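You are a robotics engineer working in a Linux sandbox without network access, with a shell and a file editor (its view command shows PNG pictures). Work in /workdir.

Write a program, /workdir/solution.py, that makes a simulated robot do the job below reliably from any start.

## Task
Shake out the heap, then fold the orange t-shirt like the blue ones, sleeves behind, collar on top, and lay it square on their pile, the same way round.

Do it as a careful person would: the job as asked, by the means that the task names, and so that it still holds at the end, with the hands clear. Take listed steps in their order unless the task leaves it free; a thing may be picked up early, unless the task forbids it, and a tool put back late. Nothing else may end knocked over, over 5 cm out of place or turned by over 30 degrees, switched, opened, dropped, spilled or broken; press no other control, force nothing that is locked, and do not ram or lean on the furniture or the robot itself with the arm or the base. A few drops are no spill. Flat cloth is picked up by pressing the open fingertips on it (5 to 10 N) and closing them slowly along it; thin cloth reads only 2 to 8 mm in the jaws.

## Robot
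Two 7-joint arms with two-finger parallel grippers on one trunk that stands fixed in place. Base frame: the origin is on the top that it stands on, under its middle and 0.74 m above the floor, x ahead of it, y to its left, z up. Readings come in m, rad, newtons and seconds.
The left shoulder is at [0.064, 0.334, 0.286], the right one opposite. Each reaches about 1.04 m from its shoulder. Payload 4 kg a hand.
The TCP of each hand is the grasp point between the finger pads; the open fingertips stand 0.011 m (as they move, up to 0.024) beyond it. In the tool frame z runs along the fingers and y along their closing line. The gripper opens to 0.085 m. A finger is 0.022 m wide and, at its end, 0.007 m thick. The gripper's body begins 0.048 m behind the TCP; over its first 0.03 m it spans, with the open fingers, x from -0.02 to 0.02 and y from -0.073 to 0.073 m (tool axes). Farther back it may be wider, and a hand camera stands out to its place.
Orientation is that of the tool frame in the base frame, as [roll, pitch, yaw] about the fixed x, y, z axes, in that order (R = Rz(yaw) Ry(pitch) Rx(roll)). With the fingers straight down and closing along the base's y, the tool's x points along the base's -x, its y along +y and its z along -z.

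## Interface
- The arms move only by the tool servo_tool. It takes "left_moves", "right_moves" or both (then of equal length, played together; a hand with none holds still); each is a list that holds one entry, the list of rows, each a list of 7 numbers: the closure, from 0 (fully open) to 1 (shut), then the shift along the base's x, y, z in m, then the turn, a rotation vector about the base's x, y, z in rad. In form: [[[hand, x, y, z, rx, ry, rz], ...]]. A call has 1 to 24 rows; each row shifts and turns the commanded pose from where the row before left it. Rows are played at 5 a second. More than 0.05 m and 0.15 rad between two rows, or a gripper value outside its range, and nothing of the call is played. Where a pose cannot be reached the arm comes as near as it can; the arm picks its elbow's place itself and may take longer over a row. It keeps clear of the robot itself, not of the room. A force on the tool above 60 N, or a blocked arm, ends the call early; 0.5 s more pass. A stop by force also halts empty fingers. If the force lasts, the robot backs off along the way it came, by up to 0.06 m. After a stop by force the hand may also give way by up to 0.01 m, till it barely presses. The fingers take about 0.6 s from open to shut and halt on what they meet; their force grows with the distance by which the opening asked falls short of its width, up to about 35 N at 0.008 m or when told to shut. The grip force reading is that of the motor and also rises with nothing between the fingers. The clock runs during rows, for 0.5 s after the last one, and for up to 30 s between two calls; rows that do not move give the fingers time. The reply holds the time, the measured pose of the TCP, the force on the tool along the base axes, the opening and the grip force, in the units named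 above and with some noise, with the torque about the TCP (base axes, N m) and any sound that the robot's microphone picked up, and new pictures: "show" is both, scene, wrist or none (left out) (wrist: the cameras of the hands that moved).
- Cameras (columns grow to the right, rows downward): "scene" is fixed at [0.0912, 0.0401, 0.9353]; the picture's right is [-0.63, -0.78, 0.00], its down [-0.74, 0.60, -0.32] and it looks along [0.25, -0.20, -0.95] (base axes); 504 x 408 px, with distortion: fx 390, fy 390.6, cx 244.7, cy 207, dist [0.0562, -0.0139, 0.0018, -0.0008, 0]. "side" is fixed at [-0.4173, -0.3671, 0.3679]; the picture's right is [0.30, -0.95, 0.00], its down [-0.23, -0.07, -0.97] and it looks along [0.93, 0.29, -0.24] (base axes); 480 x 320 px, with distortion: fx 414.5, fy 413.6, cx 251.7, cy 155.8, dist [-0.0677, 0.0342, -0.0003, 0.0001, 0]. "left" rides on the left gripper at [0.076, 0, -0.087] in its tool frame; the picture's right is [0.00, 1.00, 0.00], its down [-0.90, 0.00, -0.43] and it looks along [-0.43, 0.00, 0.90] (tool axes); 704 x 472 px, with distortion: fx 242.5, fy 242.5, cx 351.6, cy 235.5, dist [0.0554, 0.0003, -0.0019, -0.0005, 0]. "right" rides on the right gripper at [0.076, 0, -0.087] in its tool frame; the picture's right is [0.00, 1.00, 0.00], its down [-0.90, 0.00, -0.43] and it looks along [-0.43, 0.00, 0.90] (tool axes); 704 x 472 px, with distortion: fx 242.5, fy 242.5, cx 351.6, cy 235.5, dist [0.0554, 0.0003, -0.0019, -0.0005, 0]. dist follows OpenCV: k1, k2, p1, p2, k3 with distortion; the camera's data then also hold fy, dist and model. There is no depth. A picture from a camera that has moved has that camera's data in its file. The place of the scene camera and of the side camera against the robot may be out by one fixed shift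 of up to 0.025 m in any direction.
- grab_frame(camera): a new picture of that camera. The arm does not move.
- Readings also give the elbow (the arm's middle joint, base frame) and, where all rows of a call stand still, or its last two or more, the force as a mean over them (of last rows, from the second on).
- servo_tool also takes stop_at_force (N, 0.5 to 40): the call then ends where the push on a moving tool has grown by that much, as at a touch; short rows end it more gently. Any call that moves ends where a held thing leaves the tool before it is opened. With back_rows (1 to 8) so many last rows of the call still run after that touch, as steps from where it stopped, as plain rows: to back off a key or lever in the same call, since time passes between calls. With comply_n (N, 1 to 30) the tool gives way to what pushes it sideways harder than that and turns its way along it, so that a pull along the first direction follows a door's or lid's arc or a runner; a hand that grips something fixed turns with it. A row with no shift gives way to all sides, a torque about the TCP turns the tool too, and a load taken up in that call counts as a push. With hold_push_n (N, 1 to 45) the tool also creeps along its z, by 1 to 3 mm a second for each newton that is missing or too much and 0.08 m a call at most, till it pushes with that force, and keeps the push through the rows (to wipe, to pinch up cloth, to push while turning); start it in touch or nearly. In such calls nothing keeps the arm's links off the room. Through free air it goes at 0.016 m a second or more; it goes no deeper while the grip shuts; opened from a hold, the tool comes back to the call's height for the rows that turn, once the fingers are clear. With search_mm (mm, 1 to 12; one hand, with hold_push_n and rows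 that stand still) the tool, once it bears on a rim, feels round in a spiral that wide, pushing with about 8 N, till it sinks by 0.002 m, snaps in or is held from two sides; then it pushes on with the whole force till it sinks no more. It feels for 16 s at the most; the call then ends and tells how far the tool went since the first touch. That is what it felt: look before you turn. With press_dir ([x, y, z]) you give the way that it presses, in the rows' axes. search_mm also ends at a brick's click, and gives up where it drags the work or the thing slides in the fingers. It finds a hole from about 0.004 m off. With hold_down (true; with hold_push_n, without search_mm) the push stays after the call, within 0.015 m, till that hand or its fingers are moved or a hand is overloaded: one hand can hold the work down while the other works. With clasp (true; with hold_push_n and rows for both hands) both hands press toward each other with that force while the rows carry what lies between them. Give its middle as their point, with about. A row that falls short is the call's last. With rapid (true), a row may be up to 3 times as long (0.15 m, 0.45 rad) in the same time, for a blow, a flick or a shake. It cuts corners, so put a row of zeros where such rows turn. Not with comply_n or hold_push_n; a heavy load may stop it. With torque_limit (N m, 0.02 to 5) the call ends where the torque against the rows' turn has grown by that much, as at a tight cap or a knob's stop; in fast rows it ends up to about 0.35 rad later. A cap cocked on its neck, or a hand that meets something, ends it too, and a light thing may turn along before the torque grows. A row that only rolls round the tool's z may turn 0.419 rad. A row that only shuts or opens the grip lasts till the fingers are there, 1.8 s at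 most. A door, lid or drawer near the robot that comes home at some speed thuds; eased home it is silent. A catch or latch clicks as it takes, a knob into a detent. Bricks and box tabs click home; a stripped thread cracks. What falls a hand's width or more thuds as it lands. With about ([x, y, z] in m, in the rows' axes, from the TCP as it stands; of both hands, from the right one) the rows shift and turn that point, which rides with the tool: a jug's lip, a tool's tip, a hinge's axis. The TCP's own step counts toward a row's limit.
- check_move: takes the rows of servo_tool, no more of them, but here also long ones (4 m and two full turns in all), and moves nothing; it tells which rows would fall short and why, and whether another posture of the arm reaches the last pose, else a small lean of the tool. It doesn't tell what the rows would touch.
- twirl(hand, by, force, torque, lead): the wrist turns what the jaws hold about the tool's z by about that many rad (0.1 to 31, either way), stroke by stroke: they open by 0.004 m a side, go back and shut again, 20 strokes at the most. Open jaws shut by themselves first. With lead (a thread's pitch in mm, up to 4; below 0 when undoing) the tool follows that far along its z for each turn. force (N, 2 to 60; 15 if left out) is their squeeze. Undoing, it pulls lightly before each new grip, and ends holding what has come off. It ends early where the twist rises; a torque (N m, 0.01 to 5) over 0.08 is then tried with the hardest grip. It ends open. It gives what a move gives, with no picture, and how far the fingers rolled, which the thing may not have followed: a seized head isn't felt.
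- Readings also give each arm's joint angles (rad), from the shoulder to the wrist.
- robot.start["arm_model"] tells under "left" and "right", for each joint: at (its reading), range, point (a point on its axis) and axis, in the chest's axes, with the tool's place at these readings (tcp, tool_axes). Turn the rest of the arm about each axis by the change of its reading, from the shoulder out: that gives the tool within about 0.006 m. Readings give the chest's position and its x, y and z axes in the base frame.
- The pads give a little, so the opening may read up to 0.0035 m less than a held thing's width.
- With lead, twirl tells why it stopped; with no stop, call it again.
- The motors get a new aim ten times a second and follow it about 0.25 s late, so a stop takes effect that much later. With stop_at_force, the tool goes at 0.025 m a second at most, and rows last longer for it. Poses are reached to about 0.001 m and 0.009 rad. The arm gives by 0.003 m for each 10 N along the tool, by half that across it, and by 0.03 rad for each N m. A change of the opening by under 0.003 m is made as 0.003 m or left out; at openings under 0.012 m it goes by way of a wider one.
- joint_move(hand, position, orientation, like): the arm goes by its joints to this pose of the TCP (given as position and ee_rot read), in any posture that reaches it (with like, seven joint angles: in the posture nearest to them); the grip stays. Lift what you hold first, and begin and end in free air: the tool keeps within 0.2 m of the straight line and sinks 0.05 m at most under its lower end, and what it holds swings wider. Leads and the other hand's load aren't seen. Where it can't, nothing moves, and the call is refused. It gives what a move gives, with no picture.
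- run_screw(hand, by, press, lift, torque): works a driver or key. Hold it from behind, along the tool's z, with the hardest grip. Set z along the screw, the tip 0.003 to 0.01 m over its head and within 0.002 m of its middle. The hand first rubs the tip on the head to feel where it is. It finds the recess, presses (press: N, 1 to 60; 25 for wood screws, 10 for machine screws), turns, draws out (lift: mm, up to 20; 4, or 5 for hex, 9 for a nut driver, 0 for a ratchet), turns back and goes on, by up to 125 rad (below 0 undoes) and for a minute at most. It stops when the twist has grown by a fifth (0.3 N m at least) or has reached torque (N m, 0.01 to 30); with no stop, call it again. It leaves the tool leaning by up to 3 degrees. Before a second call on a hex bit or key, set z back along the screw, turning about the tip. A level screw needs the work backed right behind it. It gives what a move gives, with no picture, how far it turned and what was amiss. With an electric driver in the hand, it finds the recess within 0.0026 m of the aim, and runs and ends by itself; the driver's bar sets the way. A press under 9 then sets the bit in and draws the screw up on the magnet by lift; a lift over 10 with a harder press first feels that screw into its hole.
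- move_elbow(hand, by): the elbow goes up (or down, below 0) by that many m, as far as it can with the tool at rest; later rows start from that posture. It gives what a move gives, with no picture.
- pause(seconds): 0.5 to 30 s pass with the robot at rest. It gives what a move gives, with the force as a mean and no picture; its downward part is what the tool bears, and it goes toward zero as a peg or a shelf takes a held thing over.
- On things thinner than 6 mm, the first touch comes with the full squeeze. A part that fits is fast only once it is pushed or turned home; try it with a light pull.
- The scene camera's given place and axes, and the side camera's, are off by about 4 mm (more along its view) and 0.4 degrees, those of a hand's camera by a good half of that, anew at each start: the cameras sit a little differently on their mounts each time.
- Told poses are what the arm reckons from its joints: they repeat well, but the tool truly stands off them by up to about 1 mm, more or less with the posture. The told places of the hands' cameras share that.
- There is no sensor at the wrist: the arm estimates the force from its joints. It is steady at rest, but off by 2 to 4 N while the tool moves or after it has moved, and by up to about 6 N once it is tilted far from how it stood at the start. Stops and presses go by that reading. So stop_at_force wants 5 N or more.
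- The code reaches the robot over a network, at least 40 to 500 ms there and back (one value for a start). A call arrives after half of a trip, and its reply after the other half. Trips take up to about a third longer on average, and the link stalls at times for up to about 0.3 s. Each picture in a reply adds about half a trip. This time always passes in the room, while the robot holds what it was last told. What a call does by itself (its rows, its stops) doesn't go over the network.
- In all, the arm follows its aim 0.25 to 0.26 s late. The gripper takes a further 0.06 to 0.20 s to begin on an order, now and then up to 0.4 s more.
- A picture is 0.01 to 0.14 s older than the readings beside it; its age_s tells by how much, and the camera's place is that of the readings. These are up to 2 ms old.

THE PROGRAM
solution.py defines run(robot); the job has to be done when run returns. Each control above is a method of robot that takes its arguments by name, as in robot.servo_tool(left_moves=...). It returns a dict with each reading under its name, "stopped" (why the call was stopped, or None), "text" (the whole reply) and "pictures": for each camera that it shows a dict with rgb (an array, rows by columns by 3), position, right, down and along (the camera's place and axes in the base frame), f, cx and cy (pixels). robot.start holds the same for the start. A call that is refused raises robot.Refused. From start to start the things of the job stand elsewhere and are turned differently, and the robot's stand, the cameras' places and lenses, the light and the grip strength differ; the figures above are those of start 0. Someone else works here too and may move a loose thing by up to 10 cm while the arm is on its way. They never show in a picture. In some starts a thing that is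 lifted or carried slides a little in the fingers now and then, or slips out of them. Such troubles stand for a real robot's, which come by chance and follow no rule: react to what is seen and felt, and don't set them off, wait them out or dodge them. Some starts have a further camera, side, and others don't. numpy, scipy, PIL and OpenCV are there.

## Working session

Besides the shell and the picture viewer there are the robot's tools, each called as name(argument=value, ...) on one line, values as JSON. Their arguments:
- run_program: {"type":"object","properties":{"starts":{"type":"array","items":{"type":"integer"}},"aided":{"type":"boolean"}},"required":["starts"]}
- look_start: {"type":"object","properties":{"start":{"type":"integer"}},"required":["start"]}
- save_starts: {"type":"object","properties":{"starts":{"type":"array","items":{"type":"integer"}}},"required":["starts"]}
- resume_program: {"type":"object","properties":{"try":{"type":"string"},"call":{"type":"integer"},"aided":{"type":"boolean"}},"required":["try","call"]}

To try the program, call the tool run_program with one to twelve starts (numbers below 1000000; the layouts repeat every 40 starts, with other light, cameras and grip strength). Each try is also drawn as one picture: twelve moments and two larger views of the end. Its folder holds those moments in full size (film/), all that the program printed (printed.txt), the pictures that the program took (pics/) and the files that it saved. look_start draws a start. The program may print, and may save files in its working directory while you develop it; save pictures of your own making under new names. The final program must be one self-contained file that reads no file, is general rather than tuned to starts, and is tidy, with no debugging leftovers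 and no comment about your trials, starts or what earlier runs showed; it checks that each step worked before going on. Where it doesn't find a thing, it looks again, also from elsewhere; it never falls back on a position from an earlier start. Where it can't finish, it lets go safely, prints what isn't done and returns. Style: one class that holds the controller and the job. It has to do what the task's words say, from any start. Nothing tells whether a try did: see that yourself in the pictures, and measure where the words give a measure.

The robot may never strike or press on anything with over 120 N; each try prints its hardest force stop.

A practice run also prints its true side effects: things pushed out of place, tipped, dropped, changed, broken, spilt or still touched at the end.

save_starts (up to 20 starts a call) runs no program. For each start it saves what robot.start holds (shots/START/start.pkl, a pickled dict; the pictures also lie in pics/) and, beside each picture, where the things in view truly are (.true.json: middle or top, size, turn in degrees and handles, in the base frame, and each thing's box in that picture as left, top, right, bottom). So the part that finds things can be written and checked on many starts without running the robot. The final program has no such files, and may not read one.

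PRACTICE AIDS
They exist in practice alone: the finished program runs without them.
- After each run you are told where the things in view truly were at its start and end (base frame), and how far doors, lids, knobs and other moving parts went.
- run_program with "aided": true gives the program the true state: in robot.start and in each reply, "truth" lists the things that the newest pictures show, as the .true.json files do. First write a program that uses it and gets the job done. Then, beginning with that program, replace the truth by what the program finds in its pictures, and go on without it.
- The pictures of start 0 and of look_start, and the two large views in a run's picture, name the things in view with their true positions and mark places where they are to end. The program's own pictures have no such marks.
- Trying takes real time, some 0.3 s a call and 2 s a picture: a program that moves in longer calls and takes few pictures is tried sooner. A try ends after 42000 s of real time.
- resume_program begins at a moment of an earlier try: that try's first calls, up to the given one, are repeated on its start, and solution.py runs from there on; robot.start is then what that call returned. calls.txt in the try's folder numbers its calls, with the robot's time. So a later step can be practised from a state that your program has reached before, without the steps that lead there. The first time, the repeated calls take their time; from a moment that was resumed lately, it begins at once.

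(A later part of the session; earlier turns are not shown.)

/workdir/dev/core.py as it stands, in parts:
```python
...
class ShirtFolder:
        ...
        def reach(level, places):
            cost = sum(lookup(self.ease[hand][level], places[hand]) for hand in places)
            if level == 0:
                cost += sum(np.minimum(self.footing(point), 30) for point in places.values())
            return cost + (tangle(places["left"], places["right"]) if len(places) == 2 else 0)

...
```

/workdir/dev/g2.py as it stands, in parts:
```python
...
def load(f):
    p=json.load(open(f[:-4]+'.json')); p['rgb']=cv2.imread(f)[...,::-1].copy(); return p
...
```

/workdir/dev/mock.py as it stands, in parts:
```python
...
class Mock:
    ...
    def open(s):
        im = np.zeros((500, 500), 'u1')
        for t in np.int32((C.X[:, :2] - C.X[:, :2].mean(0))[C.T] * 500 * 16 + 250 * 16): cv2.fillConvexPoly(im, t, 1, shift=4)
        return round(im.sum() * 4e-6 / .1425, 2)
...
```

```bash
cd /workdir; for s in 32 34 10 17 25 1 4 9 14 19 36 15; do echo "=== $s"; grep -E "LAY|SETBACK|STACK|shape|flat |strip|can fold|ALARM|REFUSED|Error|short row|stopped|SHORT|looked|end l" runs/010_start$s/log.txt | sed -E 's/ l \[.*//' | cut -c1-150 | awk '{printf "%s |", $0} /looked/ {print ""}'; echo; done
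```

```text
=== 32
[33s 92 #16] looked heap |
  LAY rope 0.3 ([0.41, -0.11], 90, 1) |[77s 865 #30] looked rope |
  LAY rope 0.3 ([0.41, -0.04], 90, 1) |[110s 1464 #44] looked rope |
  LAY rope 0.2 ([0.46, 0.08], 82, 1) |[145s 1994 #59] looked rope |
  LAY rope 0.3 ([0.46, -0.09], 75, 1) |[179s 2450 #73] looked rope |
  LAY diam 0.2 ([0.2, -0.33], -157, -1) |[236s 3116 #93] looked diam |
   shape 0.94 None corners False cuffs True |  LAY sleeves 0.4 ([0.34, 0.04], 67, 1) |[287s 3605 #111] looked sleeves |
   shape 0.96 None corners True cuffs True |  LAY flat 1.6 ([0.14, -0.03], 157, -1) |[342s 4351 #132] looked flat |
   flat [ 0.103 -0.031] -21.5 0.96 -0.194 0.203 |   can fold True |    c = super().look(expected, height); s.say("looked " + s.tag) |
    if m: o.log("    short row:", m[1], m[0][m[0].index("(row"):][:110], r[m[1] + "_joint angles"]) |ValueError: substring not found |[382s 4699 #149] looked again |
  LAY rope 1.0 ([0.52, -0.19], -37, 1) |[423s 5267 #164] looked rope |
  LAY rope 0.5 ([0.36, -0.33], -67, 1) |[462s 5874 #179] looked rope |
  LAY rope 0.5 ([0.39, -0.28], -59, 1) |[498s 6366 #194] looked rope |
[498s 6366 #194] end |
=== 34
[29s 86 #15] looked heap |
  LAY rope 0.4 ([0.41, -0.25], -75, 1) |[67s 703 #29] looked rope |
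  LAY rope 0.4 ([0.36, -0.27], -82, 1) |[104s 1296 #44] looked rope |
  LAY rope 0.4 ([0.36, -0.3], -90, 1) |[142s 1759 #60] looked rope |
  LAY rope 0.3 ([0.34, 0.21], 97, 1) |[178s 2154 #76] looked rope |
  LAY diam 0.4 ([0.47, -0.03], -7, 1) |    cloth, flat = self.spread() |    if m: o.log("    short row:", m[1], m[0][m[0].index("(row"):][:110], r[m[1] + "_joint angles"]) |ValueError: substring not found |[225s 2616 #97] looked again |
  LAY rope 0.5 ([0.39, -0.25], -90, 1) |[262s 3135 #112] looked rope |
  LAY diam 0.3 ([0.47, -0.03], -7, -1) |[302s 3602 #133] looked diam |
   shape 0.88 None corners False cuffs True |  LAY sleeves 0.4 ([0.26, -0.2], -97, 1) |    cloth, flat = self.spread() |    if m: o.log("    short row:", m[1], m[0][m[0].index("(row"):][:110], r[m[1] + "_joint angles"]) |ValueError: substring not found |[347s 4037 #154] looked again |
  LAY rope 0.3 ([0.33, 0.08], 97, 1) |    cloth, flat = self.spread() |    c = super().look(expected, height); s.say("looked " + s.tag) |
    if m: o.log("    short row:", m[1], m[0][m[0].index("(row"):][:110], r[m[1] + "_joint angles"]) |ValueError: substring not found |[401s 4561 #177] looked again |
  LAY rope 0.3 ([0.39, 0.23], 90, 1) |[433s 5112 #192] looked rope |
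  LAY rope 0.2 ([0.39, 0.16], 90, 1) |[462s 5597 #205] looked rope |
  LAY rope 0.3 ([0.36, -0.25], -97, 1) |[501s 6109 #220] looked rope |
[501s 6109 #220] end |
=== 10
[37s 112 #18] looked heap |
  LAY rope 0.5 ([0.41, -0.28], -59, 1) |[80s 642 #33] looked rope |
  LAY rope 0.6 ([0.42, -0.06], 90, 1) |    cloth, flat = self.spread() |    if m: o.log("    short row:", m[1], m[0][m[0].index("(row"):][:110], r[m[1] + "_joint angles"]) |ValueError: substring not found |    short row: right (row 5: joint 1 at its end (1 is at the shoulder); short by 0.031 m and 0.035 rad) [3.058, -1.295, 1.611, 1.792, 1.283, 1.738, -2 |    cloth, flat = self.spread() |    if m: o.log("    short row:", m[1], m[0][m[0].index("(row"):][:110], r[m[1] + "_joint angles"]) |ValueError: substring not found |    stopped = self.play(ways, **options) |    if m: o.log("    short row:", m[1], m[0][m[0].index("(row"):][:110], r[m[1] + "_joint angles"]) |ValueError: substring not found |[116s 1327 #47] end |
=== 17
[30s 94 #15] looked heap |
  LAY rope 0.4 ([0.46, 0.15], 90, 1) |[72s 690 #31] looked rope |
  LAY rope 0.3 ([0.42, 0.04], 90, 1) |[99s 1196 #44] looked rope |
  LAY rope 0.2 ([0.42, 0.1], 90, 1) |[130s 1781 #59] looked rope |
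  LAY rope 0.2 ([0.39, 0.16], 90, 1) |[158s 2226 #72] looked rope |
  LAY diam 0.4 ([0.22, -0.28], -127, -1) |    cloth, flat = self.spread() |    c = super().look(expected, height); s.say("looked " + s.tag) |
    if m: o.log("    short row:", m[1], m[0][m[0].index("(row"):][:110], r[m[1] + "_joint angles"]) |ValueError: substring not found |    cloth, flat = self.spread() |    c = super().look(expected, height); s.say("looked " + s.tag) |
    if m: o.log("    short row:", m[1], m[0][m[0].index("(row"):][:110], r[m[1] + "_joint angles"]) |ValueError: substring not found |[212s 2844 #99] looked again |
   shape 0.95 None corners False cuffs True |  LAY sleeves 0.4 ([0.34, 0.04], 67, 1) |[254s 3354 #119] looked sleeves |
   shape 0.97 None corners True cuffs True |  LAY flat 1.5 ([0.14, -0.01], 165, -1) |[306s 3899 #139] looked flat |
   flat [ 0.108 -0.019] -12.9 1.0 -0.195 0.187 |   can fold True |[333s 4167 #153] looked side |
[361s 4426 #167] looked side |
   strip [ 0.109 -0.01 ] -14.5 1.0 [-0.1  -0.01] [0.101 0.427] [np.float64(0.192), np.float64(0.195), np.float64(0.198), np.float64(0.198), np.float64 |[416s 5270 #198] looked end |
STACK OK [[-0.102, -0.092, 0.096, 0.098], [-0.108, -0.104, 0.1, 0.108]] |[416s 5272 #199] end |
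=== 25
[37s 105 #19] looked heap |
  LAY rope 0.3 ([0.34, -0.57], -90, 1) |    cloth, flat = self.spread() |    c = super().look(expected, height); s.say("looked " + s.tag) |
    if m: o.log("    short row:", m[1], m[0][m[0].index("(row"):][:110], r[m[1] + "_joint angles"]) |ValueError: substring not found |    cloth, flat = self.spread() |    c = super().look(expected, height); s.say("looked " + s.tag) |
    if m: o.log("    short row:", m[1], m[0][m[0].index("(row"):][:110], r[m[1] + "_joint angles"]) |ValueError: substring not found |[93s 762 #43] looked again |
  LAY rope 0.3 ([0.34, -0.46], -90, 1) |[123s 1287 #56] looked rope |
  LAY rope 0.3 ([0.31, -0.51], -90, 1) |    cloth, flat = self.spread() |    c = super().look(expected, height); s.say("looked " + s.tag) |
    if m: o.log("    short row:", m[1], m[0][m[0].index("(row"):][:110], r[m[1] + "_joint angles"]) |ValueError: substring not found |[160s 1800 #73] looked again |
  LAY diam 0.3 ([0.15, -0.33], -165, 1) |[208s 2315 #94] looked diam |
   shape 0.95 True corners False cuffs True |  LAY sleeves 0.7 ([0.22, -0.27], -105, 1) |    cloth, flat = self.spread() |    if m: o.log("    short row:", m[1], m[0][m[0].index("(row"):][:110], r[m[1] + "_joint angles"]) |ValueError: substring not found |[260s 2954 #114] looked again |
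  LAY rope 1.9 ([0.3, -0.6], -90, 1) |    cloth, flat = self.spread() |    c = super().look(expected, height); s.say("looked " + s.tag) |
    if m: o.log("    short row:", m[1], m[0][m[0].index("(row"):][:110], r[m[1] + "_joint angles"]) |ValueError: substring not found |[312s 3591 #138] looked again |
  LAY rope 2.1 ([0.47, -0.33], -45, 1) |[352s 4148 #153] looked rope |
  LAY rope 0.3 ([0.26, -0.56], -90, 1) |    cloth, flat = self.spread() |    c = super().look(expected, height); s.say("looked " + s.tag) |
    if m: o.log("    short row:", m[1], m[0][m[0].index("(row"):][:110], r[m[1] + "_joint angles"]) |ValueError: substring not found |[394s 4698 #173] looked again |
  LAY rope 0.3 ([0.3, -0.54], -97, 1) |[426s 5204 #187] looked rope |
  LAY diam 0.3 ([0.15, -0.36], -172, 1) |[468s 5855 #205] looked diam |
   shape 0.71 False corners False cuffs False |  LAY rope 0.5 ([0.26, -0.59], -97, 1) |[497s 6258 #218] looked rope |
[497s 6258 #218] end |
=== 1
[31s 92 #16] looked heap |
  LAY rope 1.2 ([0.39, -0.28], -67, 1) |[75s 743 #30] looked rope |
  LAY rope 0.4 ([0.36, -0.32], -67, 1) |[107s 1232 #44] looked rope |
  LAY diam 1.3 ([0.25, -0.2], -97, 1) |    short row: right (row 1: joint 6 at its end (1 is at the shoulder); short by 0.008 m and 0.0 rad) [0.644, 0.89, -0.414, 0.206, 0.361, 2.059, 2.276 |    cloth, flat = self.spread() |    stopped = self.play(ways, **options) |    if m: o.log("    short row:", m[1], m[0][m[0].index("(row"):][:110], r[m[1] + "_joint angles"]) |ValueError: substring not found |[158s 1783 #68] looked again |
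  LAY rope 0.4 ([0.39, -0.3], -59, 1) |[199s 2302 #84] looked rope |
  LAY rope 0.6 ([0.36, -0.33], -67, 1) |[236s 2855 #99] looked rope |
  LAY rope 0.5 ([0.36, -0.28], -75, 1) |[274s 3294 #114] looked rope |
  LAY rope 0.5 ([0.36, 0.29], 75, 1) |[315s 3779 #130] looked rope |
  LAY diam 0.9 ([0.22, 0.24], 105, -1) |    cloth, flat = self.spread() |    c = super().look(expected, height); s.say("looked " + s.tag) |
    if m: o.log("    short row:", m[1], m[0][m[0].index("(row"):][:110], r[m[1] + "_joint angles"]) |ValueError: substring not found |    cloth, flat = self.spread() |    c = super().look(expected, height); s.say("looked " + s.tag) |
    if m: o.log("    short row:", m[1], m[0][m[0].index("(row"):][:110], r[m[1] + "_joint angles"]) |ValueError: substring not found |[369s 4360 #156] looked again |
   shape 0.97 None corners False cuffs False |  LAY diam 1.6 ([0.42, 0.02], 7, 1) |    cloth, flat = self.spread() |    if m: o.log("    short row:", m[1], m[0][m[0].index("(row"):][:110], r[m[1] + "_joint angles"]) |ValueError: substring not found |    cloth, flat = self.spread() |    c = super().look(expected, height); s.say("looked " + s.tag) |
    if m: o.log("    short row:", m[1], m[0][m[0].index("(row"):][:110], r[m[1] + "_joint angles"]) |ValueError: substring not found |    cloth, flat = self.spread() |    c = super().look(expected, height); s.say("looked " + s.tag) |
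    if m: o.log("    short row:", m[1], m[0][m[0].index("(row"):][:110], r[m[1] + "_joint angles"]) |ValueError: substring not found |[429s 4876 #185] looked again |
  LAY rope 1.3 ([0.36, 0.29], 75, 1) |[463s 5378 #199] looked rope |
  LAY rope 0.6 ([0.36, -0.28], -75, 1) |[500s 5996 #214] looked rope |
  LAY diam 1.2 ([0.22, 0.24], 105, 1) |    cloth, flat = self.spread() |    if m: o.log("    short row:", m[1], m[0][m[0].index("(row"):][:110], r[m[1] + "_joint angles"]) |ValueError: substring not found |    cloth, flat = self.spread() |    c = super().look(expected, height); s.say("looked " + s.tag) |
    if m: o.log("    short row:", m[1], m[0][m[0].index("(row"):][:110], r[m[1] + "_joint angles"]) |ValueError: substring not found |[548s 6379 #234] looked again |
[548s 6379 #234] end |
=== 4
[37s 107 #16] looked heap |
  LAY rope 1.5 ([0.38, -0.3], -59, 1) |[89s 874 #31] looked rope |
  LAY rope 0.7 ([0.38, -0.3], -59, 1) |[127s 1466 #46] looked rope |
  LAY rope 4.9 ([0.33, -0.33], -67, 1) |[161s 1971 #60] looked rope |
  LAY rope 1.3 ([0.33, -0.33], -67, 1) |[210s 2472 #75] looked rope |
  LAY diam 4.8 ([0.34, -0.03], 52, -1) |[268s 3129 #94] looked diam |
   shape 0.95 True corners False cuffs True |  LAY sleeves 3.6 ([0.34, -0.03], 52, 1) |    cloth, flat = self.spread() |    if m: o.log("    short row:", m[1], m[0][m[0].index("(row"):][:110], r[m[1] + "_joint angles"]) |ValueError: substring not found |    cloth, flat = self.spread() |    c = super().look(expected, height); s.say("looked " + s.tag) |
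    if m: o.log("    short row:", m[1], m[0][m[0].index("(row"):][:110], r[m[1] + "_joint angles"]) |ValueError: substring not found |[326s 4134 #117] looked again |
  LAY rope 1.7 ([0.38, -0.24], -59, 1) |    cloth, flat = self.spread() |    if m: o.log("    short row:", m[1], m[0][m[0].index("(row"):][:110], r[m[1] + "_joint angles"]) |ValueError: substring not found |[375s 5165 #135] looked again |
  LAY rope 1.6 ([0.38, 0.26], 59, 1) |[416s 5957 #149] looked rope |
  LAY rope 1.5 ([0.41, -0.27], -52, 1) |[453s 6410 #163] looked rope |
[453s 6410 #163] end |
=== 9
[29s 93 #15] looked heap |
  LAY rope 0.8 ([0.38, -0.25], -59, 1) |[68s 745 #30] looked rope |
  LAY rope 1.0 ([0.44, -0.19], -45, 1) |[101s 1233 #44] looked rope |
  LAY diam 2.7 ([0.18, 0.07], 142, 1) |    cloth, flat = self.spread() |    c = super().look(expected, height); s.say("looked " + s.tag) |
    if m: o.log("    short row:", m[1], m[0][m[0].index("(row"):][:110], r[m[1] + "_joint angles"]) |ValueError: substring not found |[150s 1866 #65] looked again |
   shape 0.97 None corners False cuffs True |  LAY sleeves 2.7 ([0.22, 0.21], 105, 1) |    cloth, flat = self.spread() |    if m: o.log("    short row:", m[1], m[0][m[0].index("(row"):][:110], r[m[1] + "_joint angles"]) |ValueError: substring not found |[204s 2487 #88] looked again |
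  LAY rope 2.2 ([0.34, -0.27], -67, 1) |[242s 3056 #102] looked rope |
  LAY diam 3.2 ([0.41, 0.05], 14, -1) |[282s 3581 #123] looked diam |
   shape 0.87 None corners False cuffs True |  LAY rope 1.1 ([0.41, -0.22], -52, 1) |[323s 4041 #139] looked rope |
  LAY rope 1.3 ([0.46, -0.14], -37, 1) |[359s 4517 #153] looked rope |
  LAY rope 1.7 ([0.38, 0.34], 59, 1) |    cloth, flat = self.spread() |    c = super().look(expected, height); s.say("looked " + s.tag) |
    if m: o.log("    short row:", m[1], m[0][m[0].index("(row"):][:110], r[m[1] + "_joint angles"]) |ValueError: substring not found |    cloth, flat = self.spread() |    c = super().look(expected, height); s.say("looked " + s.tag) |
    if m: o.log("    short row:", m[1], m[0][m[0].index("(row"):][:110], r[m[1] + "_joint angles"]) |ValueError: substring not found |[406s 5160 #176] looked again |
  LAY rope 1.7 ([0.49, -0.11], -30, 1) |[445s 5641 #192] looked rope |
  LAY rope 1.8 ([0.38, 0.34], 59, 1) |[480s 6199 #207] looked rope |
[480s 6199 #207] end |
=== 14
[29s 86 #15] looked heap |
  LAY rope 0.5 ([0.39, -0.28], -59, 1) |[75s 730 #31] looked rope |
  LAY rope 0.4 ([0.36, -0.32], -67, 1) |[113s 1288 #48] looked rope |
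  LAY rope 1.8 ([0.41, -0.28], -59, 1) |    cloth, flat = self.spread() |    c = super().look(expected, height); s.say("looked " + s.tag) |
    if m: o.log("    short row:", m[1], m[0][m[0].index("(row"):][:110], r[m[1] + "_joint angles"]) |ValueError: substring not found |[150s 1831 #65] looked again |
  LAY diam 2.0 ([0.23, -0.24], -97, 1) |    cloth, flat = self.spread() |    if m: o.log("    short row:", m[1], m[0][m[0].index("(row"):][:110], r[m[1] + "_joint angles"]) |ValueError: substring not found |[198s 2224 #85] looked again |
  LAY rope 0.5 ([0.36, -0.3], -67, 1) |[235s 2748 #100] looked rope |
  LAY diam 2.2 ([0.2, -0.25], -105, 1) |    cloth, flat = self.spread() |    if m: o.log("    short row:", m[1], m[0][m[0].index("(row"):][:110], r[m[1] + "_joint angles"]) |ValueError: substring not found |    cloth, flat = self.spread() |    c = super().look(expected, height); s.say("looked " + s.tag) |
    if m: o.log("    short row:", m[1], m[0][m[0].index("(row"):][:110], r[m[1] + "_joint angles"]) |ValueError: substring not found |[272s 3115 #119] looked again |
  LAY rope 2.0 ([0.44, -0.25], -52, 1) |    cloth, flat = self.spread() |    c = super().look(expected, height); s.say("looked " + s.tag) |
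    if m: o.log("    short row:", m[1], m[0][m[0].index("(row"):][:110], r[m[1] + "_joint angles"]) |ValueError: substring not found |[324s 3538 #144] looked again |
  LAY diam 14.0 ([0.23, 0.23], 97, 1) |    cloth, flat = self.spread() |    if m: o.log("    short row:", m[1], m[0][m[0].index("(row"):][:110], r[m[1] + "_joint angles"]) |ValueError: substring not found |    cloth, flat = self.spread() |    c = super().look(expected, height); s.say("looked " + s.tag) |
    if m: o.log("    short row:", m[1], m[0][m[0].index("(row"):][:110], r[m[1] + "_joint angles"]) |ValueError: substring not found |    cloth, flat = self.spread() |    c = super().look(expected, height); s.say("looked " + s.tag) |
    if m: o.log("    short row:", m[1], m[0][m[0].index("(row"):][:110], r[m[1] + "_joint angles"]) |ValueError: substring not found |    cloth, flat = self.spread() |    c = super().look(expected, height); s.say("looked " + s.tag) |
    if m: o.log("    short row:", m[1], m[0][m[0].index("(row"):][:110], r[m[1] + "_joint angles"]) |ValueError: substring not found |    cloth, flat = self.spread() |    c = super().look(expected, height); s.say("looked " + s.tag) |
    if m: o.log("    short row:", m[1], m[0][m[0].index("(row"):][:110], r[m[1] + "_joint angles"]) |ValueError: substring not found |    cloth, flat = self.spread() |    c = super().look(expected, height); s.say("looked " + s.tag) |
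    if m: o.log("    short row:", m[1], m[0][m[0].index("(row"):][:110], r[m[1] + "_joint angles"]) |ValueError: substring not found |[382s 4070 #173] looked again |
  LAY rope 7.6 ([0.36, -0.27], -75, 1) |    cloth, flat = self.spread() |    if m: o.log("    short row:", m[1], m[0][m[0].index("(row"):][:110], r[m[1] + "_joint angles"]) |ValueError: substring not found |    cloth, flat = self.spread() |    if m: o.log("    short row:", m[1], m[0][m[0].index("(row"):][:110], r[m[1] + "_joint angles"]) |ValueError: substring not found |    if m: o.log("    short row:", m[1], m[0][m[0].index("(row"):][:110], r[m[1] + "_joint angles"]) |ValueError: substring not found |[403s 4383 #184] end |
=== 19
[31s 98 #17] looked heap |
  LAY rope 1.9 ([0.36, 0.29], 59, 1) |[71s 752 #31] looked rope |
  LAY rope 1.0 ([0.38, -0.25], -59, 1) |[103s 1322 #45] looked rope |
  LAY rope 1.8 ([0.42, -0.19], -45, 1) |[135s 1795 #59] looked rope |
  LAY rope 2.5 ([0.39, -0.22], -52, 1) |[170s 2335 #74] looked rope |
  LAY rope 2.8 ([0.36, 0.29], 59, 1) |[212s 2949 #90] looked rope |
  LAY rope 2.5 ([0.38, -0.25], -59, 1) |[250s 3351 #105] looked rope |
  LAY diam 4.6 ([0.33, 0.0], 59, -1) |[300s 3926 #127] looked diam |
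   shape 0.85 True corners False cuffs True |  LAY rope 2.5 ([0.33, -0.27], -67, 1) |[340s 4383 #143] looked rope |
  LAY rope 2.8 ([0.31, -0.32], -75, 1) |[376s 4986 #159] looked rope |
  LAY rope 2.6 ([0.33, 0.31], 67, 1) |[411s 5448 #175] looked rope |
  LAY diam 4.5 ([0.33, 0.0], 59, 1) |    cloth, flat = self.spread() |    if m: o.log("    short row:", m[1], m[0][m[0].index("(row"):][:110], r[m[1] + "_joint angles"]) |ValueError: substring not found |[457s 6064 #196] looked again |
[457s 6064 #196] end |
=== 36
[37s 111 #17] looked heap |
  LAY rope 2.5 ([0.38, 0.28], 59, 1) |[75s 772 #30] looked rope |
  LAY rope 1.7 ([0.33, -0.35], -67, 1) |[112s 1340 #45] looked rope |
  LAY rope 1.8 ([0.41, 0.26], 52, 1) |[149s 1891 #60] looked rope |
  LAY rope 1.9 ([0.33, -0.35], -67, 1) |[196s 2385 #76] looked rope |
  LAY diam 4.6 ([0.09, -0.32], -157, 1) |[252s 3290 #96] looked diam |
   shape 0.84 True corners False cuffs False |  LAY rope 2.3 ([0.36, -0.3], -59, 1) |[297s 3993 #111] looked rope |
  LAY rope 2.5 ([0.54, 0.23], 14, 1) |[338s 4515 #127] looked rope |
  LAY diam 4.9 ([0.09, -0.32], -157, -1) |    cloth, flat = self.spread() |    if m: o.log("    short row:", m[1], m[0][m[0].index("(row"):][:110], r[m[1] + "_joint angles"]) |ValueError: substring not found |    cloth, flat = self.spread() |    c = super().look(expected, height); s.say("looked " + s.tag) |
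    if m: o.log("    short row:", m[1], m[0][m[0].index("(row"):][:110], r[m[1] + "_joint angles"]) |ValueError: substring not found |    cloth, flat = self.spread() |    c = super().look(expected, height); s.say("looked " + s.tag) |
    if m: o.log("    short row:", m[1], m[0][m[0].index("(row"):][:110], r[m[1] + "_joint angles"]) |ValueError: substring not found |[407s 5177 #154] looked again |
  LAY rope 4.1 ([0.36, -0.25], -59, 1) |    cloth, flat = self.spread() |    c = super().look(expected, height); s.say("looked " + s.tag) |
    if m: o.log("    short row:", m[1], m[0][m[0].index("(row"):][:110], r[m[1] + "_joint angles"]) |ValueError: substring not found |[461s 5843 #176] looked again |
  LAY rope 2.1 ([0.41, 0.26], 52, 1) |[500s 6368 #190] looked rope |
[500s 6368 #190] end |
=== 15
[30s 101 #15] looked heap |
  LAY rope 2.1 ([0.33, 0.36], 67, 1) |    cloth, flat = self.spread() |    c = super().look(expected, height); s.say("looked " + s.tag) |
    if m: o.log("    short row:", m[1], m[0][m[0].index("(row"):][:110], r[m[1] + "_joint angles"]) |ValueError: substring not found |[81s 805 #35] looked again |
  LAY rope 2.5 ([0.33, 0.36], 67, 1) |[121s 1385 #50] looked rope |
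  LAY rope 3.0 ([0.36, -0.2], -59, 1) |[166s 1927 #66] looked rope |
  LAY diam 10.9 ([0.36, 0.13], -37, -1) |    cloth, flat = self.spread() |    if m: o.log("    short row:", m[1], m[0][m[0].index("(row"):][:110], r[m[1] + "_joint angles"]) |ValueError: substring not found |[225s 3112 #87] looked again |
  LAY rope 3.2 ([0.44, -0.12], -37, 1) |    cloth, flat = self.spread() |    c = super().look(expected, height); s.say("looked " + s.tag) |
    if m: o.log("    short row:", m[1], m[0][m[0].index("(row"):][:110], r[m[1] + "_joint angles"]) |ValueError: substring not found |[280s 3915 #109] looked again |
  LAY rope 3.1 ([0.36, 0.34], 59, 1) |[323s 4416 #124] looked rope |
  LAY rope 2.9 ([0.36, 0.34], 59, 1) |    cloth, flat = self.spread() |    c = super().look(expected, height); s.say("looked " + s.tag) |
    if m: o.log("    short row:", m[1], m[0][m[0].index("(row"):][:110], r[m[1] + "_joint angles"]) |ValueError: substring not found |[363s 5202 #141] looked again |
  LAY rope 5.1 ([0.41, -0.16], -45, 1) |[402s 5814 #156] looked rope |
  LAY rope 3.8 ([0.38, -0.17], -52, 1) |[439s 6308 #170] looked rope |
[439s 6308 #170] end |
```

```bash
cd /workdir; cat > dev/h6.py <<'E'
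import sys,glob,pickle,re,numpy as np
for d in sorted(glob.glob(f'/workdir/runs/{sys.argv[1]}_start*')):
    if len(sys.argv)>2 and d.split('start')[1] not in sys.argv[2].split(','): continue
    H=pickle.load(open(d+'/hist.pkl','rb')); print('==',d.split('start')[1])
    for i,(k,kw,r) in enumerate(H):
        t=r.get('text','')
        for m in re.finditer(r'(left|right) hand out of reach[^\n]*',t):
            h=m[1]; mv=kw.get(h+'_moves',[[[0]]])[0]
            print(f" #{i+1} {k[:5]} n{len(mv)} g{mv[-1][0]:.1f} {'R' if kw.get('rapid') else ' '}",m[0].replace(' hand out of reach','').replace('(1 is at the shoulder)','')[:170],np.round(r[h+'_joint angles'],1).tolist(),np.round(r[h+'_position'],2).tolist())
E
python3 dev/h6.py 010 | cut -c1-290; ls runs/010_start17; grep -v joint_move runs/010_start17/log.txt | tail -22 | cut -c1-260
```

```text
== 1
 #57 servo n5 g1.0 R right, approached as far as the arm can: row 1 (row 1: joint 6 at its end ; short by 0.008 m and 0.0 rad) [0.6, 0.9, -0.4, 0.2, 0.4, 2.1, 2.3] [0.52, 0.05, 0.39]
 #58 move_ n1 g0.0   left, approached as far as the arm can: row 1 [0.9, -0.3, -0.5, 1.8, -0.1, 1.6, -1.3] [0.05, 0.11, 0.4]
 #147 move_ n1 g0.0   left, approached as far as the arm can: row 1 [-0.2, 0.4, -0.1, 2.1, -0.2, 0.6, 2.7] [0.43, 0.31, 0.13]
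 #149 move_ n1 g0.0   right, approached as far as the arm can: row 1 [1.5, 0.7, -0.3, 1.3, 0.2, 1.2, -1.5] [-0.01, 0.2, 0.18]
 #167 move_ n1 g0.0   left, approached as far as the arm can: row 1 [0.2, -0.4, -0.5, 2.0, -0.2, 1.7, -1.8] [0.11, 0.21, 0.35]
 #170 move_ n1 g0.0   left, approached as far as the arm can: row 1 [0.7, 0.3, -0.5, 2.4, 0.1, 1.0, -2.4] [0.11, 0.22, 0.14]
 #172 move_ n1 g0.0   right, approached as far as the arm can: row 1 [1.2, 0.2, 0.7, 2.3, -0.1, 1.2, 1.2] [0.17, -0.25, 0.19]
 #225 move_ n1 g0.0   left, approached as far as the arm can: row 1 [0.4, 0.6, -0.4, 0.9, 0.2, 1.7, 2.2] [0.51, 0.02, 0.35]
 #228 move_ n1 g0.0   right, approached as far as the arm can: row 1 [-1.3, -0.1, -2.3, 2.3, -0.4, 0.9, -0.5] [0.07, -0.1, 0.18]
== 10
 #42 move_ n1 g0.0   right, approached as far as the arm can: row 1 [2.0, -0.2, 2.6, 1.0, -0.1, 1.8, -1.0] [0.42, -0.54, 0.54]
 #46 servo n7 g1.0   right, approached as far as the arm can: row 5 (row 5: joint 1 at its end ; short by 0.031 m and 0.035 rad) [3.1, -1.3, 1.6, 1.8, 1.3, 1.7, -2.1] [0.42, -0.12, 0.08]
 #47 move_ n1 g0.0   right, approached as far as the arm can: row 1 [3.1, -1.3, 1.6, 1.8, 1.3, 1.7, -2.1] [0.42, -0.12, 0.08]
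== 14
 #61 move_ n1 g0.0   right, approached as far as the arm can: row 1 [0.2, 0.5, 0.4, 1.9, -0.5, 1.0, -0.2] [0.42, -0.29, 0.13]
 #75 move_ n1 g0.0   left, approached as far as the arm can: row 1 [0.6, -0.2, -0.8, 1.8, -0.2, 1.5, -1.3] [0.04, 0.08, 0.35]
 #110 move_ n1 g0.0   left, approached as far as the arm can: row 1 [0.9, -0.2, -0.6, 1.8, -0.1, 1.4, -1.2] [0.05, 0.09, 0.35]
 #113 move_ n1 g0.0   right, approached as far as the arm can: row 1 [0.4, 0.7, -0.4, 1.4, 0.3, 1.1, 2.1] [0.5, -0.03, 0.18]
 #131 move_ n1 g0.0   right, approached as far as the arm can: row 1 [0.3, 0.5, 0.4, 1.9, -0.5, 0.9, -1.3] [0.45, -0.26, 0.13]
 #156 move_ n1 g0.0   right, approached as far as the arm can: row 1 [0.0, -0.1, -1.2, 1.8, -0.2, 1.6, -1.1] [0.06, -0.09, 0.35]
 #159 move_ n1 g0.0   left, approached as far as the arm can: row 1 [0.7, 0.7, -0.1, 1.3, 0.1, 1.2, 2.0] [0.48, -0.03, 0.18]
 #161 move_ n1 g0.0   right, approached as far as the arm can: row 1 [0.1, -0.2, -1.3, 2.2, -0.2, 1.0, -1.2] [0.06, -0.09, 0.23]
 #163 move_ n1 g0.0   right, approached as far as the arm can: row 1 [0.4, -0.2, -1.0, 2.0, -0.2, 1.2, -1.1] [0.06, -0.09, 0.28]
 #165 move_ n1 g0.0   right, approached as far as the arm can: row 1 [0.6, -0.2, -0.8, 1.9, -0.2, 1.4, -1.2] [0.06, -0.09, 0.33]
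 #167 move_ n1 g0.0   right, approached as far as the arm can: row 1 [1.1, -0.2, -0.4, 1.8, -0.1, 1.5, -1.3] [0.06, -0.09, 0.38]
 #182 move_ n1 g0.0   left, approached as far as the arm can: row 1 [1.1, -0.3, 0.3, 1.3, 0.1, 1.9, -1.7] [0.24, 0.2, 0.54]
 #184 move_ n1 g0.0   left, approached as far as the arm can: row 1 [1.1, -0.3, 0.3, 1.3, 0.1, 1.9, -1.7] [0.24, 0.2, 0.54]
== 15
 #27 move_ n1 g0.0   left, approached as far as the arm can: row 1 [-0.0, 0.4, 0.4, 2.2, -0.4, 0.9, -0.4] [0.33, 0.37, 0.13]
 #77 move_ n1 g0.0   right, approached as far as the arm can: row 1 [1.4, 0.4, -0.4, 1.2, 0.2, 1.5, -2.5] [-0.0, 0.13, 0.35]
 #99 move_ n1 g0.0   right, approached as far as the arm can: row 1 [0.6, 0.5, 0.3, 1.9, -0.4, 0.8, -1.8] [0.45, -0.13, 0.13]
 #137 move_ n1 g0.0   left, approached as far as the arm can: row 1 [-0.0, 0.4, 0.3, 2.1, -0.4, 1.0, -0.4] [0.37, 0.35, 0.13]
== 17
 #89 move_ n1 g0.0   left, approached as far as the arm can: row 1 [1.4, 0.7, -0.4, 1.5, 0.3, 1.1, -2.6] [0.03, -0.15, 0.13]
 #91 move_ n1 g0.0   left, approached as far as the arm can: row 1 [1.6, 0.6, -0.2, 1.4, 0.1, 1.2, -2.5] [0.03, -0.15, 0.18]
== 19
 #186 move_ n1 g0.0   left, approached as far as the arm can: row 1 [1.5, 0.4, -0.3, 1.2, 0.1, 1.5, -1.3] [-0.01, -0.13, 0.35]
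== 25
 #30 move_ n1 g0.0   right, approached as far as the arm can: row 1 [-0.6, 0.6, 0.5, 1.8, -0.5, 1.1, -1.8] [0.34, -0.58, 0.13]
 #32 move_ n1 g0.0   right, approached as far as the arm can: row 1 [-0.7, 0.5, 0.2, 1.7, -0.3, 1.2, -2.0] [0.34, -0.58, 0.18]
 #69 move_ n1 g0.0   right, approached as far as the arm can: row 1 [-0.5, 0.4, 0.4, 2.0, -0.4, 1.0, -0.3] [0.31, -0.52, 0.13]
 #104 move_ n1 g0.0   right, approached as far as the arm can: row 1 [0.6, 0.6, -0.1, 0.8, 0.0, 1.7, 2.2] [0.49, -0.01, 0.38]
 #126 move_ n1 g0.0   right, approached as far as the arm can: row 1 [-0.7, 0.6, 0.4, 1.8, -0.4, 1.1, -1.9] [0.3, -0.61, 0.13]
 #165 move_ n1 g0.0   right, approached as far as the arm can: row 1 [-0.9, 0.4, 0.1, 2.0, -0.2, 1.0, -0.4] [0.26, -0.57, 0.13]
== 32
 #144 move_ n1 g0.0   left, approached as far as the arm can: row 1 [1.1, 0.4, -0.2, 2.0, -0.3, 0.7, -0.6] [0.11, -0.07, 0.14]
== 34
 #85 move_ n1 g0.0   right, approached as far as the arm can: row 1 [0.2, -0.4, -0.3, 2.0, -0.2, 1.6, -1.9] [0.15, -0.22, 0.35]
 #144 move_ n1 g0.0   left, approached as far as the arm can: row 1 [0.8, -0.3, -0.4, 1.8, -0.1, 1.6, -1.0] [0.1, 0.14, 0.38]
 #167 move_ n1 g0.0   right, approached as far as the arm can: row 1 [1.3, 0.8, 0.4, 1.3, -0.1, 1.3, 0.8] [0.33, 0.1, 0.13]
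== 36
 #138 move_ n1 g0.0   right, approached as far as the arm can: row 1 [2.6, -0.2, 2.9, 1.5, 0.1, 1.4, 2.2] [0.44, -0.41, 0.35]
 #141 move_ n1 g0.0   right, approached as far as the arm can: row 1 [2.5, -0.5, 2.6, 2.0, 0.3, 0.8, 1.9] [0.44, -0.41, 0.14]
 #143 move_ n1 g0.0   right, approached as far as the arm can: row 1 [2.6, -0.3, 2.8, 1.9, 0.1, 1.0, 2.1] [0.44, -0.41, 0.19]
 #167 move_ n1 g0.0   right, approached as far as the arm can: row 1 [-0.4, 0.4, -0.5, 2.1, -0.1, 0.8, -0.4] [0.37, -0.26, 0.13]
== 4
 #104 move_ n1 g0.0   left, approached as far as the arm can: row 1 [1.5, 0.5, -0.4, 1.1, 0.2, 1.7, -1.2] [-0.02, -0.15, 0.38]
 #107 move_ n1 g0.0   left, approached as far as the arm can: row 1 [1.6, 0.6, -0.2, 1.6, 0.1, 0.9, -1.2] [-0.02, -0.15, 0.14]
 #126 move_ n1 g0.0   right, approached as far as the arm can: row 1 [1.4, 0.4, -0.3, 0.6, 0.3, 1.9, -2.4] [0.14, 0.18, 0.54]
== 9
 #61 move_ n1 g0.0   right, approached as far as the arm can: row 1 [1.3, 0.4, -0.5, 2.2, 0.1, 0.9, -2.5] [0.03, -0.11, 0.13]
 #77 move_ n1 g0.0   right, approached as far as the arm can: row 1 [0.2, -0.2, -0.7, 1.8, -0.2, 1.7, -0.7] [0.1, -0.15, 0.38]
 #165 move_ n1 g0.0   left, approached as far as the arm can: row 1 [0.1, 0.5, 0.6, 2.0, -0.5, 1.0, -1.6] [0.38, 0.35, 0.13]
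 #167 move_ n1 g0.0   left, approached as far as the arm can: row 1 [-0.1, 0.3, 0.3, 1.9, -0.3, 1.1, -1.9] [0.38, 0.35, 0.18]
calls.txt
edge.npy
film
film.png
hist.pkl
log.txt
m01_heap.png
m02_rope.png
m03_rope.png
m04_rope.png
m05_rope.png
m06_again.png
m07_sleeves.png
m08_flat.png
m09_side.png
m10_side.png
m11_shang.png
m12_whangl.png
m13_whangr.png
m14_smid.png
m15_wmidl.png
m16_wmidr.png
m17_sdown.png
m18_end.png
m19_send.png
pics
printed.txt
solution.py
   truth {'own_corners': [[0.095, -0.066, 0.026], [0.147, 0.116, 0.006], [0.442, 0.083, 0.001], [0.396, -0.164, 0.022]], 'neck': [0.51, -0.112, 0.003], 'lies_open': 0.71, 'top_z': 0.037} area 0.108 star 0.0
   plan 0.2 (0.1s) [[0.157, 0.099], [0.466, 0.072]] {'r': [0.16, 0.1, 0.03, -0.23, 0.0, -0.0], 'l': [0.47, 0.07, 0.03, -0.23, 0.0, -0.0]} 
[349s 4302 #161] pinched l [0.466, 0.072, 0.028] F[-0.6, -0.8, 8.6] w0.0029 r [0.156, 0.1, 0.027] F[0.0, 0.8, 3.8] w0.0024
[361s 4426 #167] looked side l [0.36, 0.5, 0.329] F[0.2, -1.5, 3.5] w0.0852 r [0.312, -0.069, 0.462] F[0.7, 0.3, 0.4] w0.0852
   truth {'own_corners': [[0.096, -0.065, 0.025], [0.124, 0.035, 0.018], [0.416, -0.056, 0.029], [0.396, -0.164, 0.022]], 'neck': [0.51, -0.113, 0.003], 'lies_open': 0.55, 'top_z': 0.039} area 0.083 star 0.0
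   strip [ 0.109 -0.01 ] -14.5 1.0 [-0.1  -0.01] [0.101 0.427] [np.float64(0.192), np.float64(0.195), np.float64(0.198), np.float64(0.198), np.float64(0.2)]
   pile [0.436 0.348] 180.0 [0.188 0.224] True
   plan 1.6 (0.3s) [[0.491, -0.031], [0.453, -0.177]] {'l': [0.49, -0.03, 0.03, 1.32, 0.0, 0.0], 'r': [0.45, -0.18, 0.03, -1.82, -0.0, -0.0]} 
[386s 4581 #180] pinched l [0.493, -0.032, 0.028] F[2.3, 0.0, 8.0] w0.0053 r [0.456, -0.176, 0.029] F[1.5, -0.1, 6.6] w0.0043
   path {'left': [[0.077, 0.071], [0.077, -0.134], [0.077, -0.067], [0.077, -0.003], [0.077, 0.042], [0.077, 0.072]], 'right': [[-0.077, 0.071], [-0.077, -0.134], [-0.077, -0.067], [-0.077, -0.003], [-0.077, 0.042], [-0.077, 0.072]]}
[395s 4887 #186] hang l [0.365, 0.426, 0.493] F[-0.2, 0.2, 4.3] w0.0043 r [0.365, 0.271, 0.493] F[1.8, 1.6, -1.6] w0.0036
   on pile [[0.012, 0.09, 0.082], [0.017, 0.082, 0.084], [0.078, 0.12, 0.386], [-0.101, 0.065, 0.366], [0.003, 0.067, 0.486]] 0.494
[399s 5040 #190] mid l [0.57, 0.426, 0.282] F[-1.4, 0.5, 2.2] w0.0043 r [0.569, 0.271, 0.284] F[-0.1, 1.1, -1.3] w0.0036
   on pile [[0.007, 0.092, 0.054], [0.024, 0.087, 0.055], [0.084, -0.087, 0.177], [-0.098, -0.122, 0.158], [0.003, -0.141, 0.277]] 0.283
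[402s 5170 #192] down l [0.364, 0.426, 0.083] F[1.1, -2.6, 2.7] w0.0048 r [0.364, 0.271, 0.083] F[2.2, 1.1, 0.2] w0.0036
   on pile [[0.004, 0.098, 0.054], [0.025, 0.094, 0.056], [0.042, 0.035, 0.057], [-0.084, 0.016, 0.043], [0.001, 0.07, 0.076]] 0.084
   iron 1
[416s 5270 #198] looked end l [0.434, 0.344, 0.463] F[-1.2, -2.0, 1.9] w0.0847 r [0.359, -0.5, 0.33] F[1.3, -0.7, 0.2] w0.0852
   truth {'own_corners': [[0.338, 0.353, 0.051], [0.341, 0.373, 0.05], [0.402, 0.389, 0.059], [0.421, 0.264, 0.044]], 'neck': [0.34, 0.349, 0.059], 'lies_open': 0.25, 'top_z': 0.079} area 0.039 star 0.0047
   on pile [[0.005, 0.098, 0.051], [0.025, 0.095, 0.05], [0.041, 0.034, 0.059], [-0.084, 0.015, 0.044], [0.001, 0.096, 0.059]] 0.079
STACK OK [[-0.102, -0.092, 0.096, 0.098], [-0.108, -0.104, 0.1, 0.108]]
[416s 5272 #199] end l [0.434, 0.344, 0.463] F[-1.2, -2.0, 1.9] w0.0847 r [0.359, -0.5, 0.33] F[1.3, -0.7, 0.2] w0.0852
```

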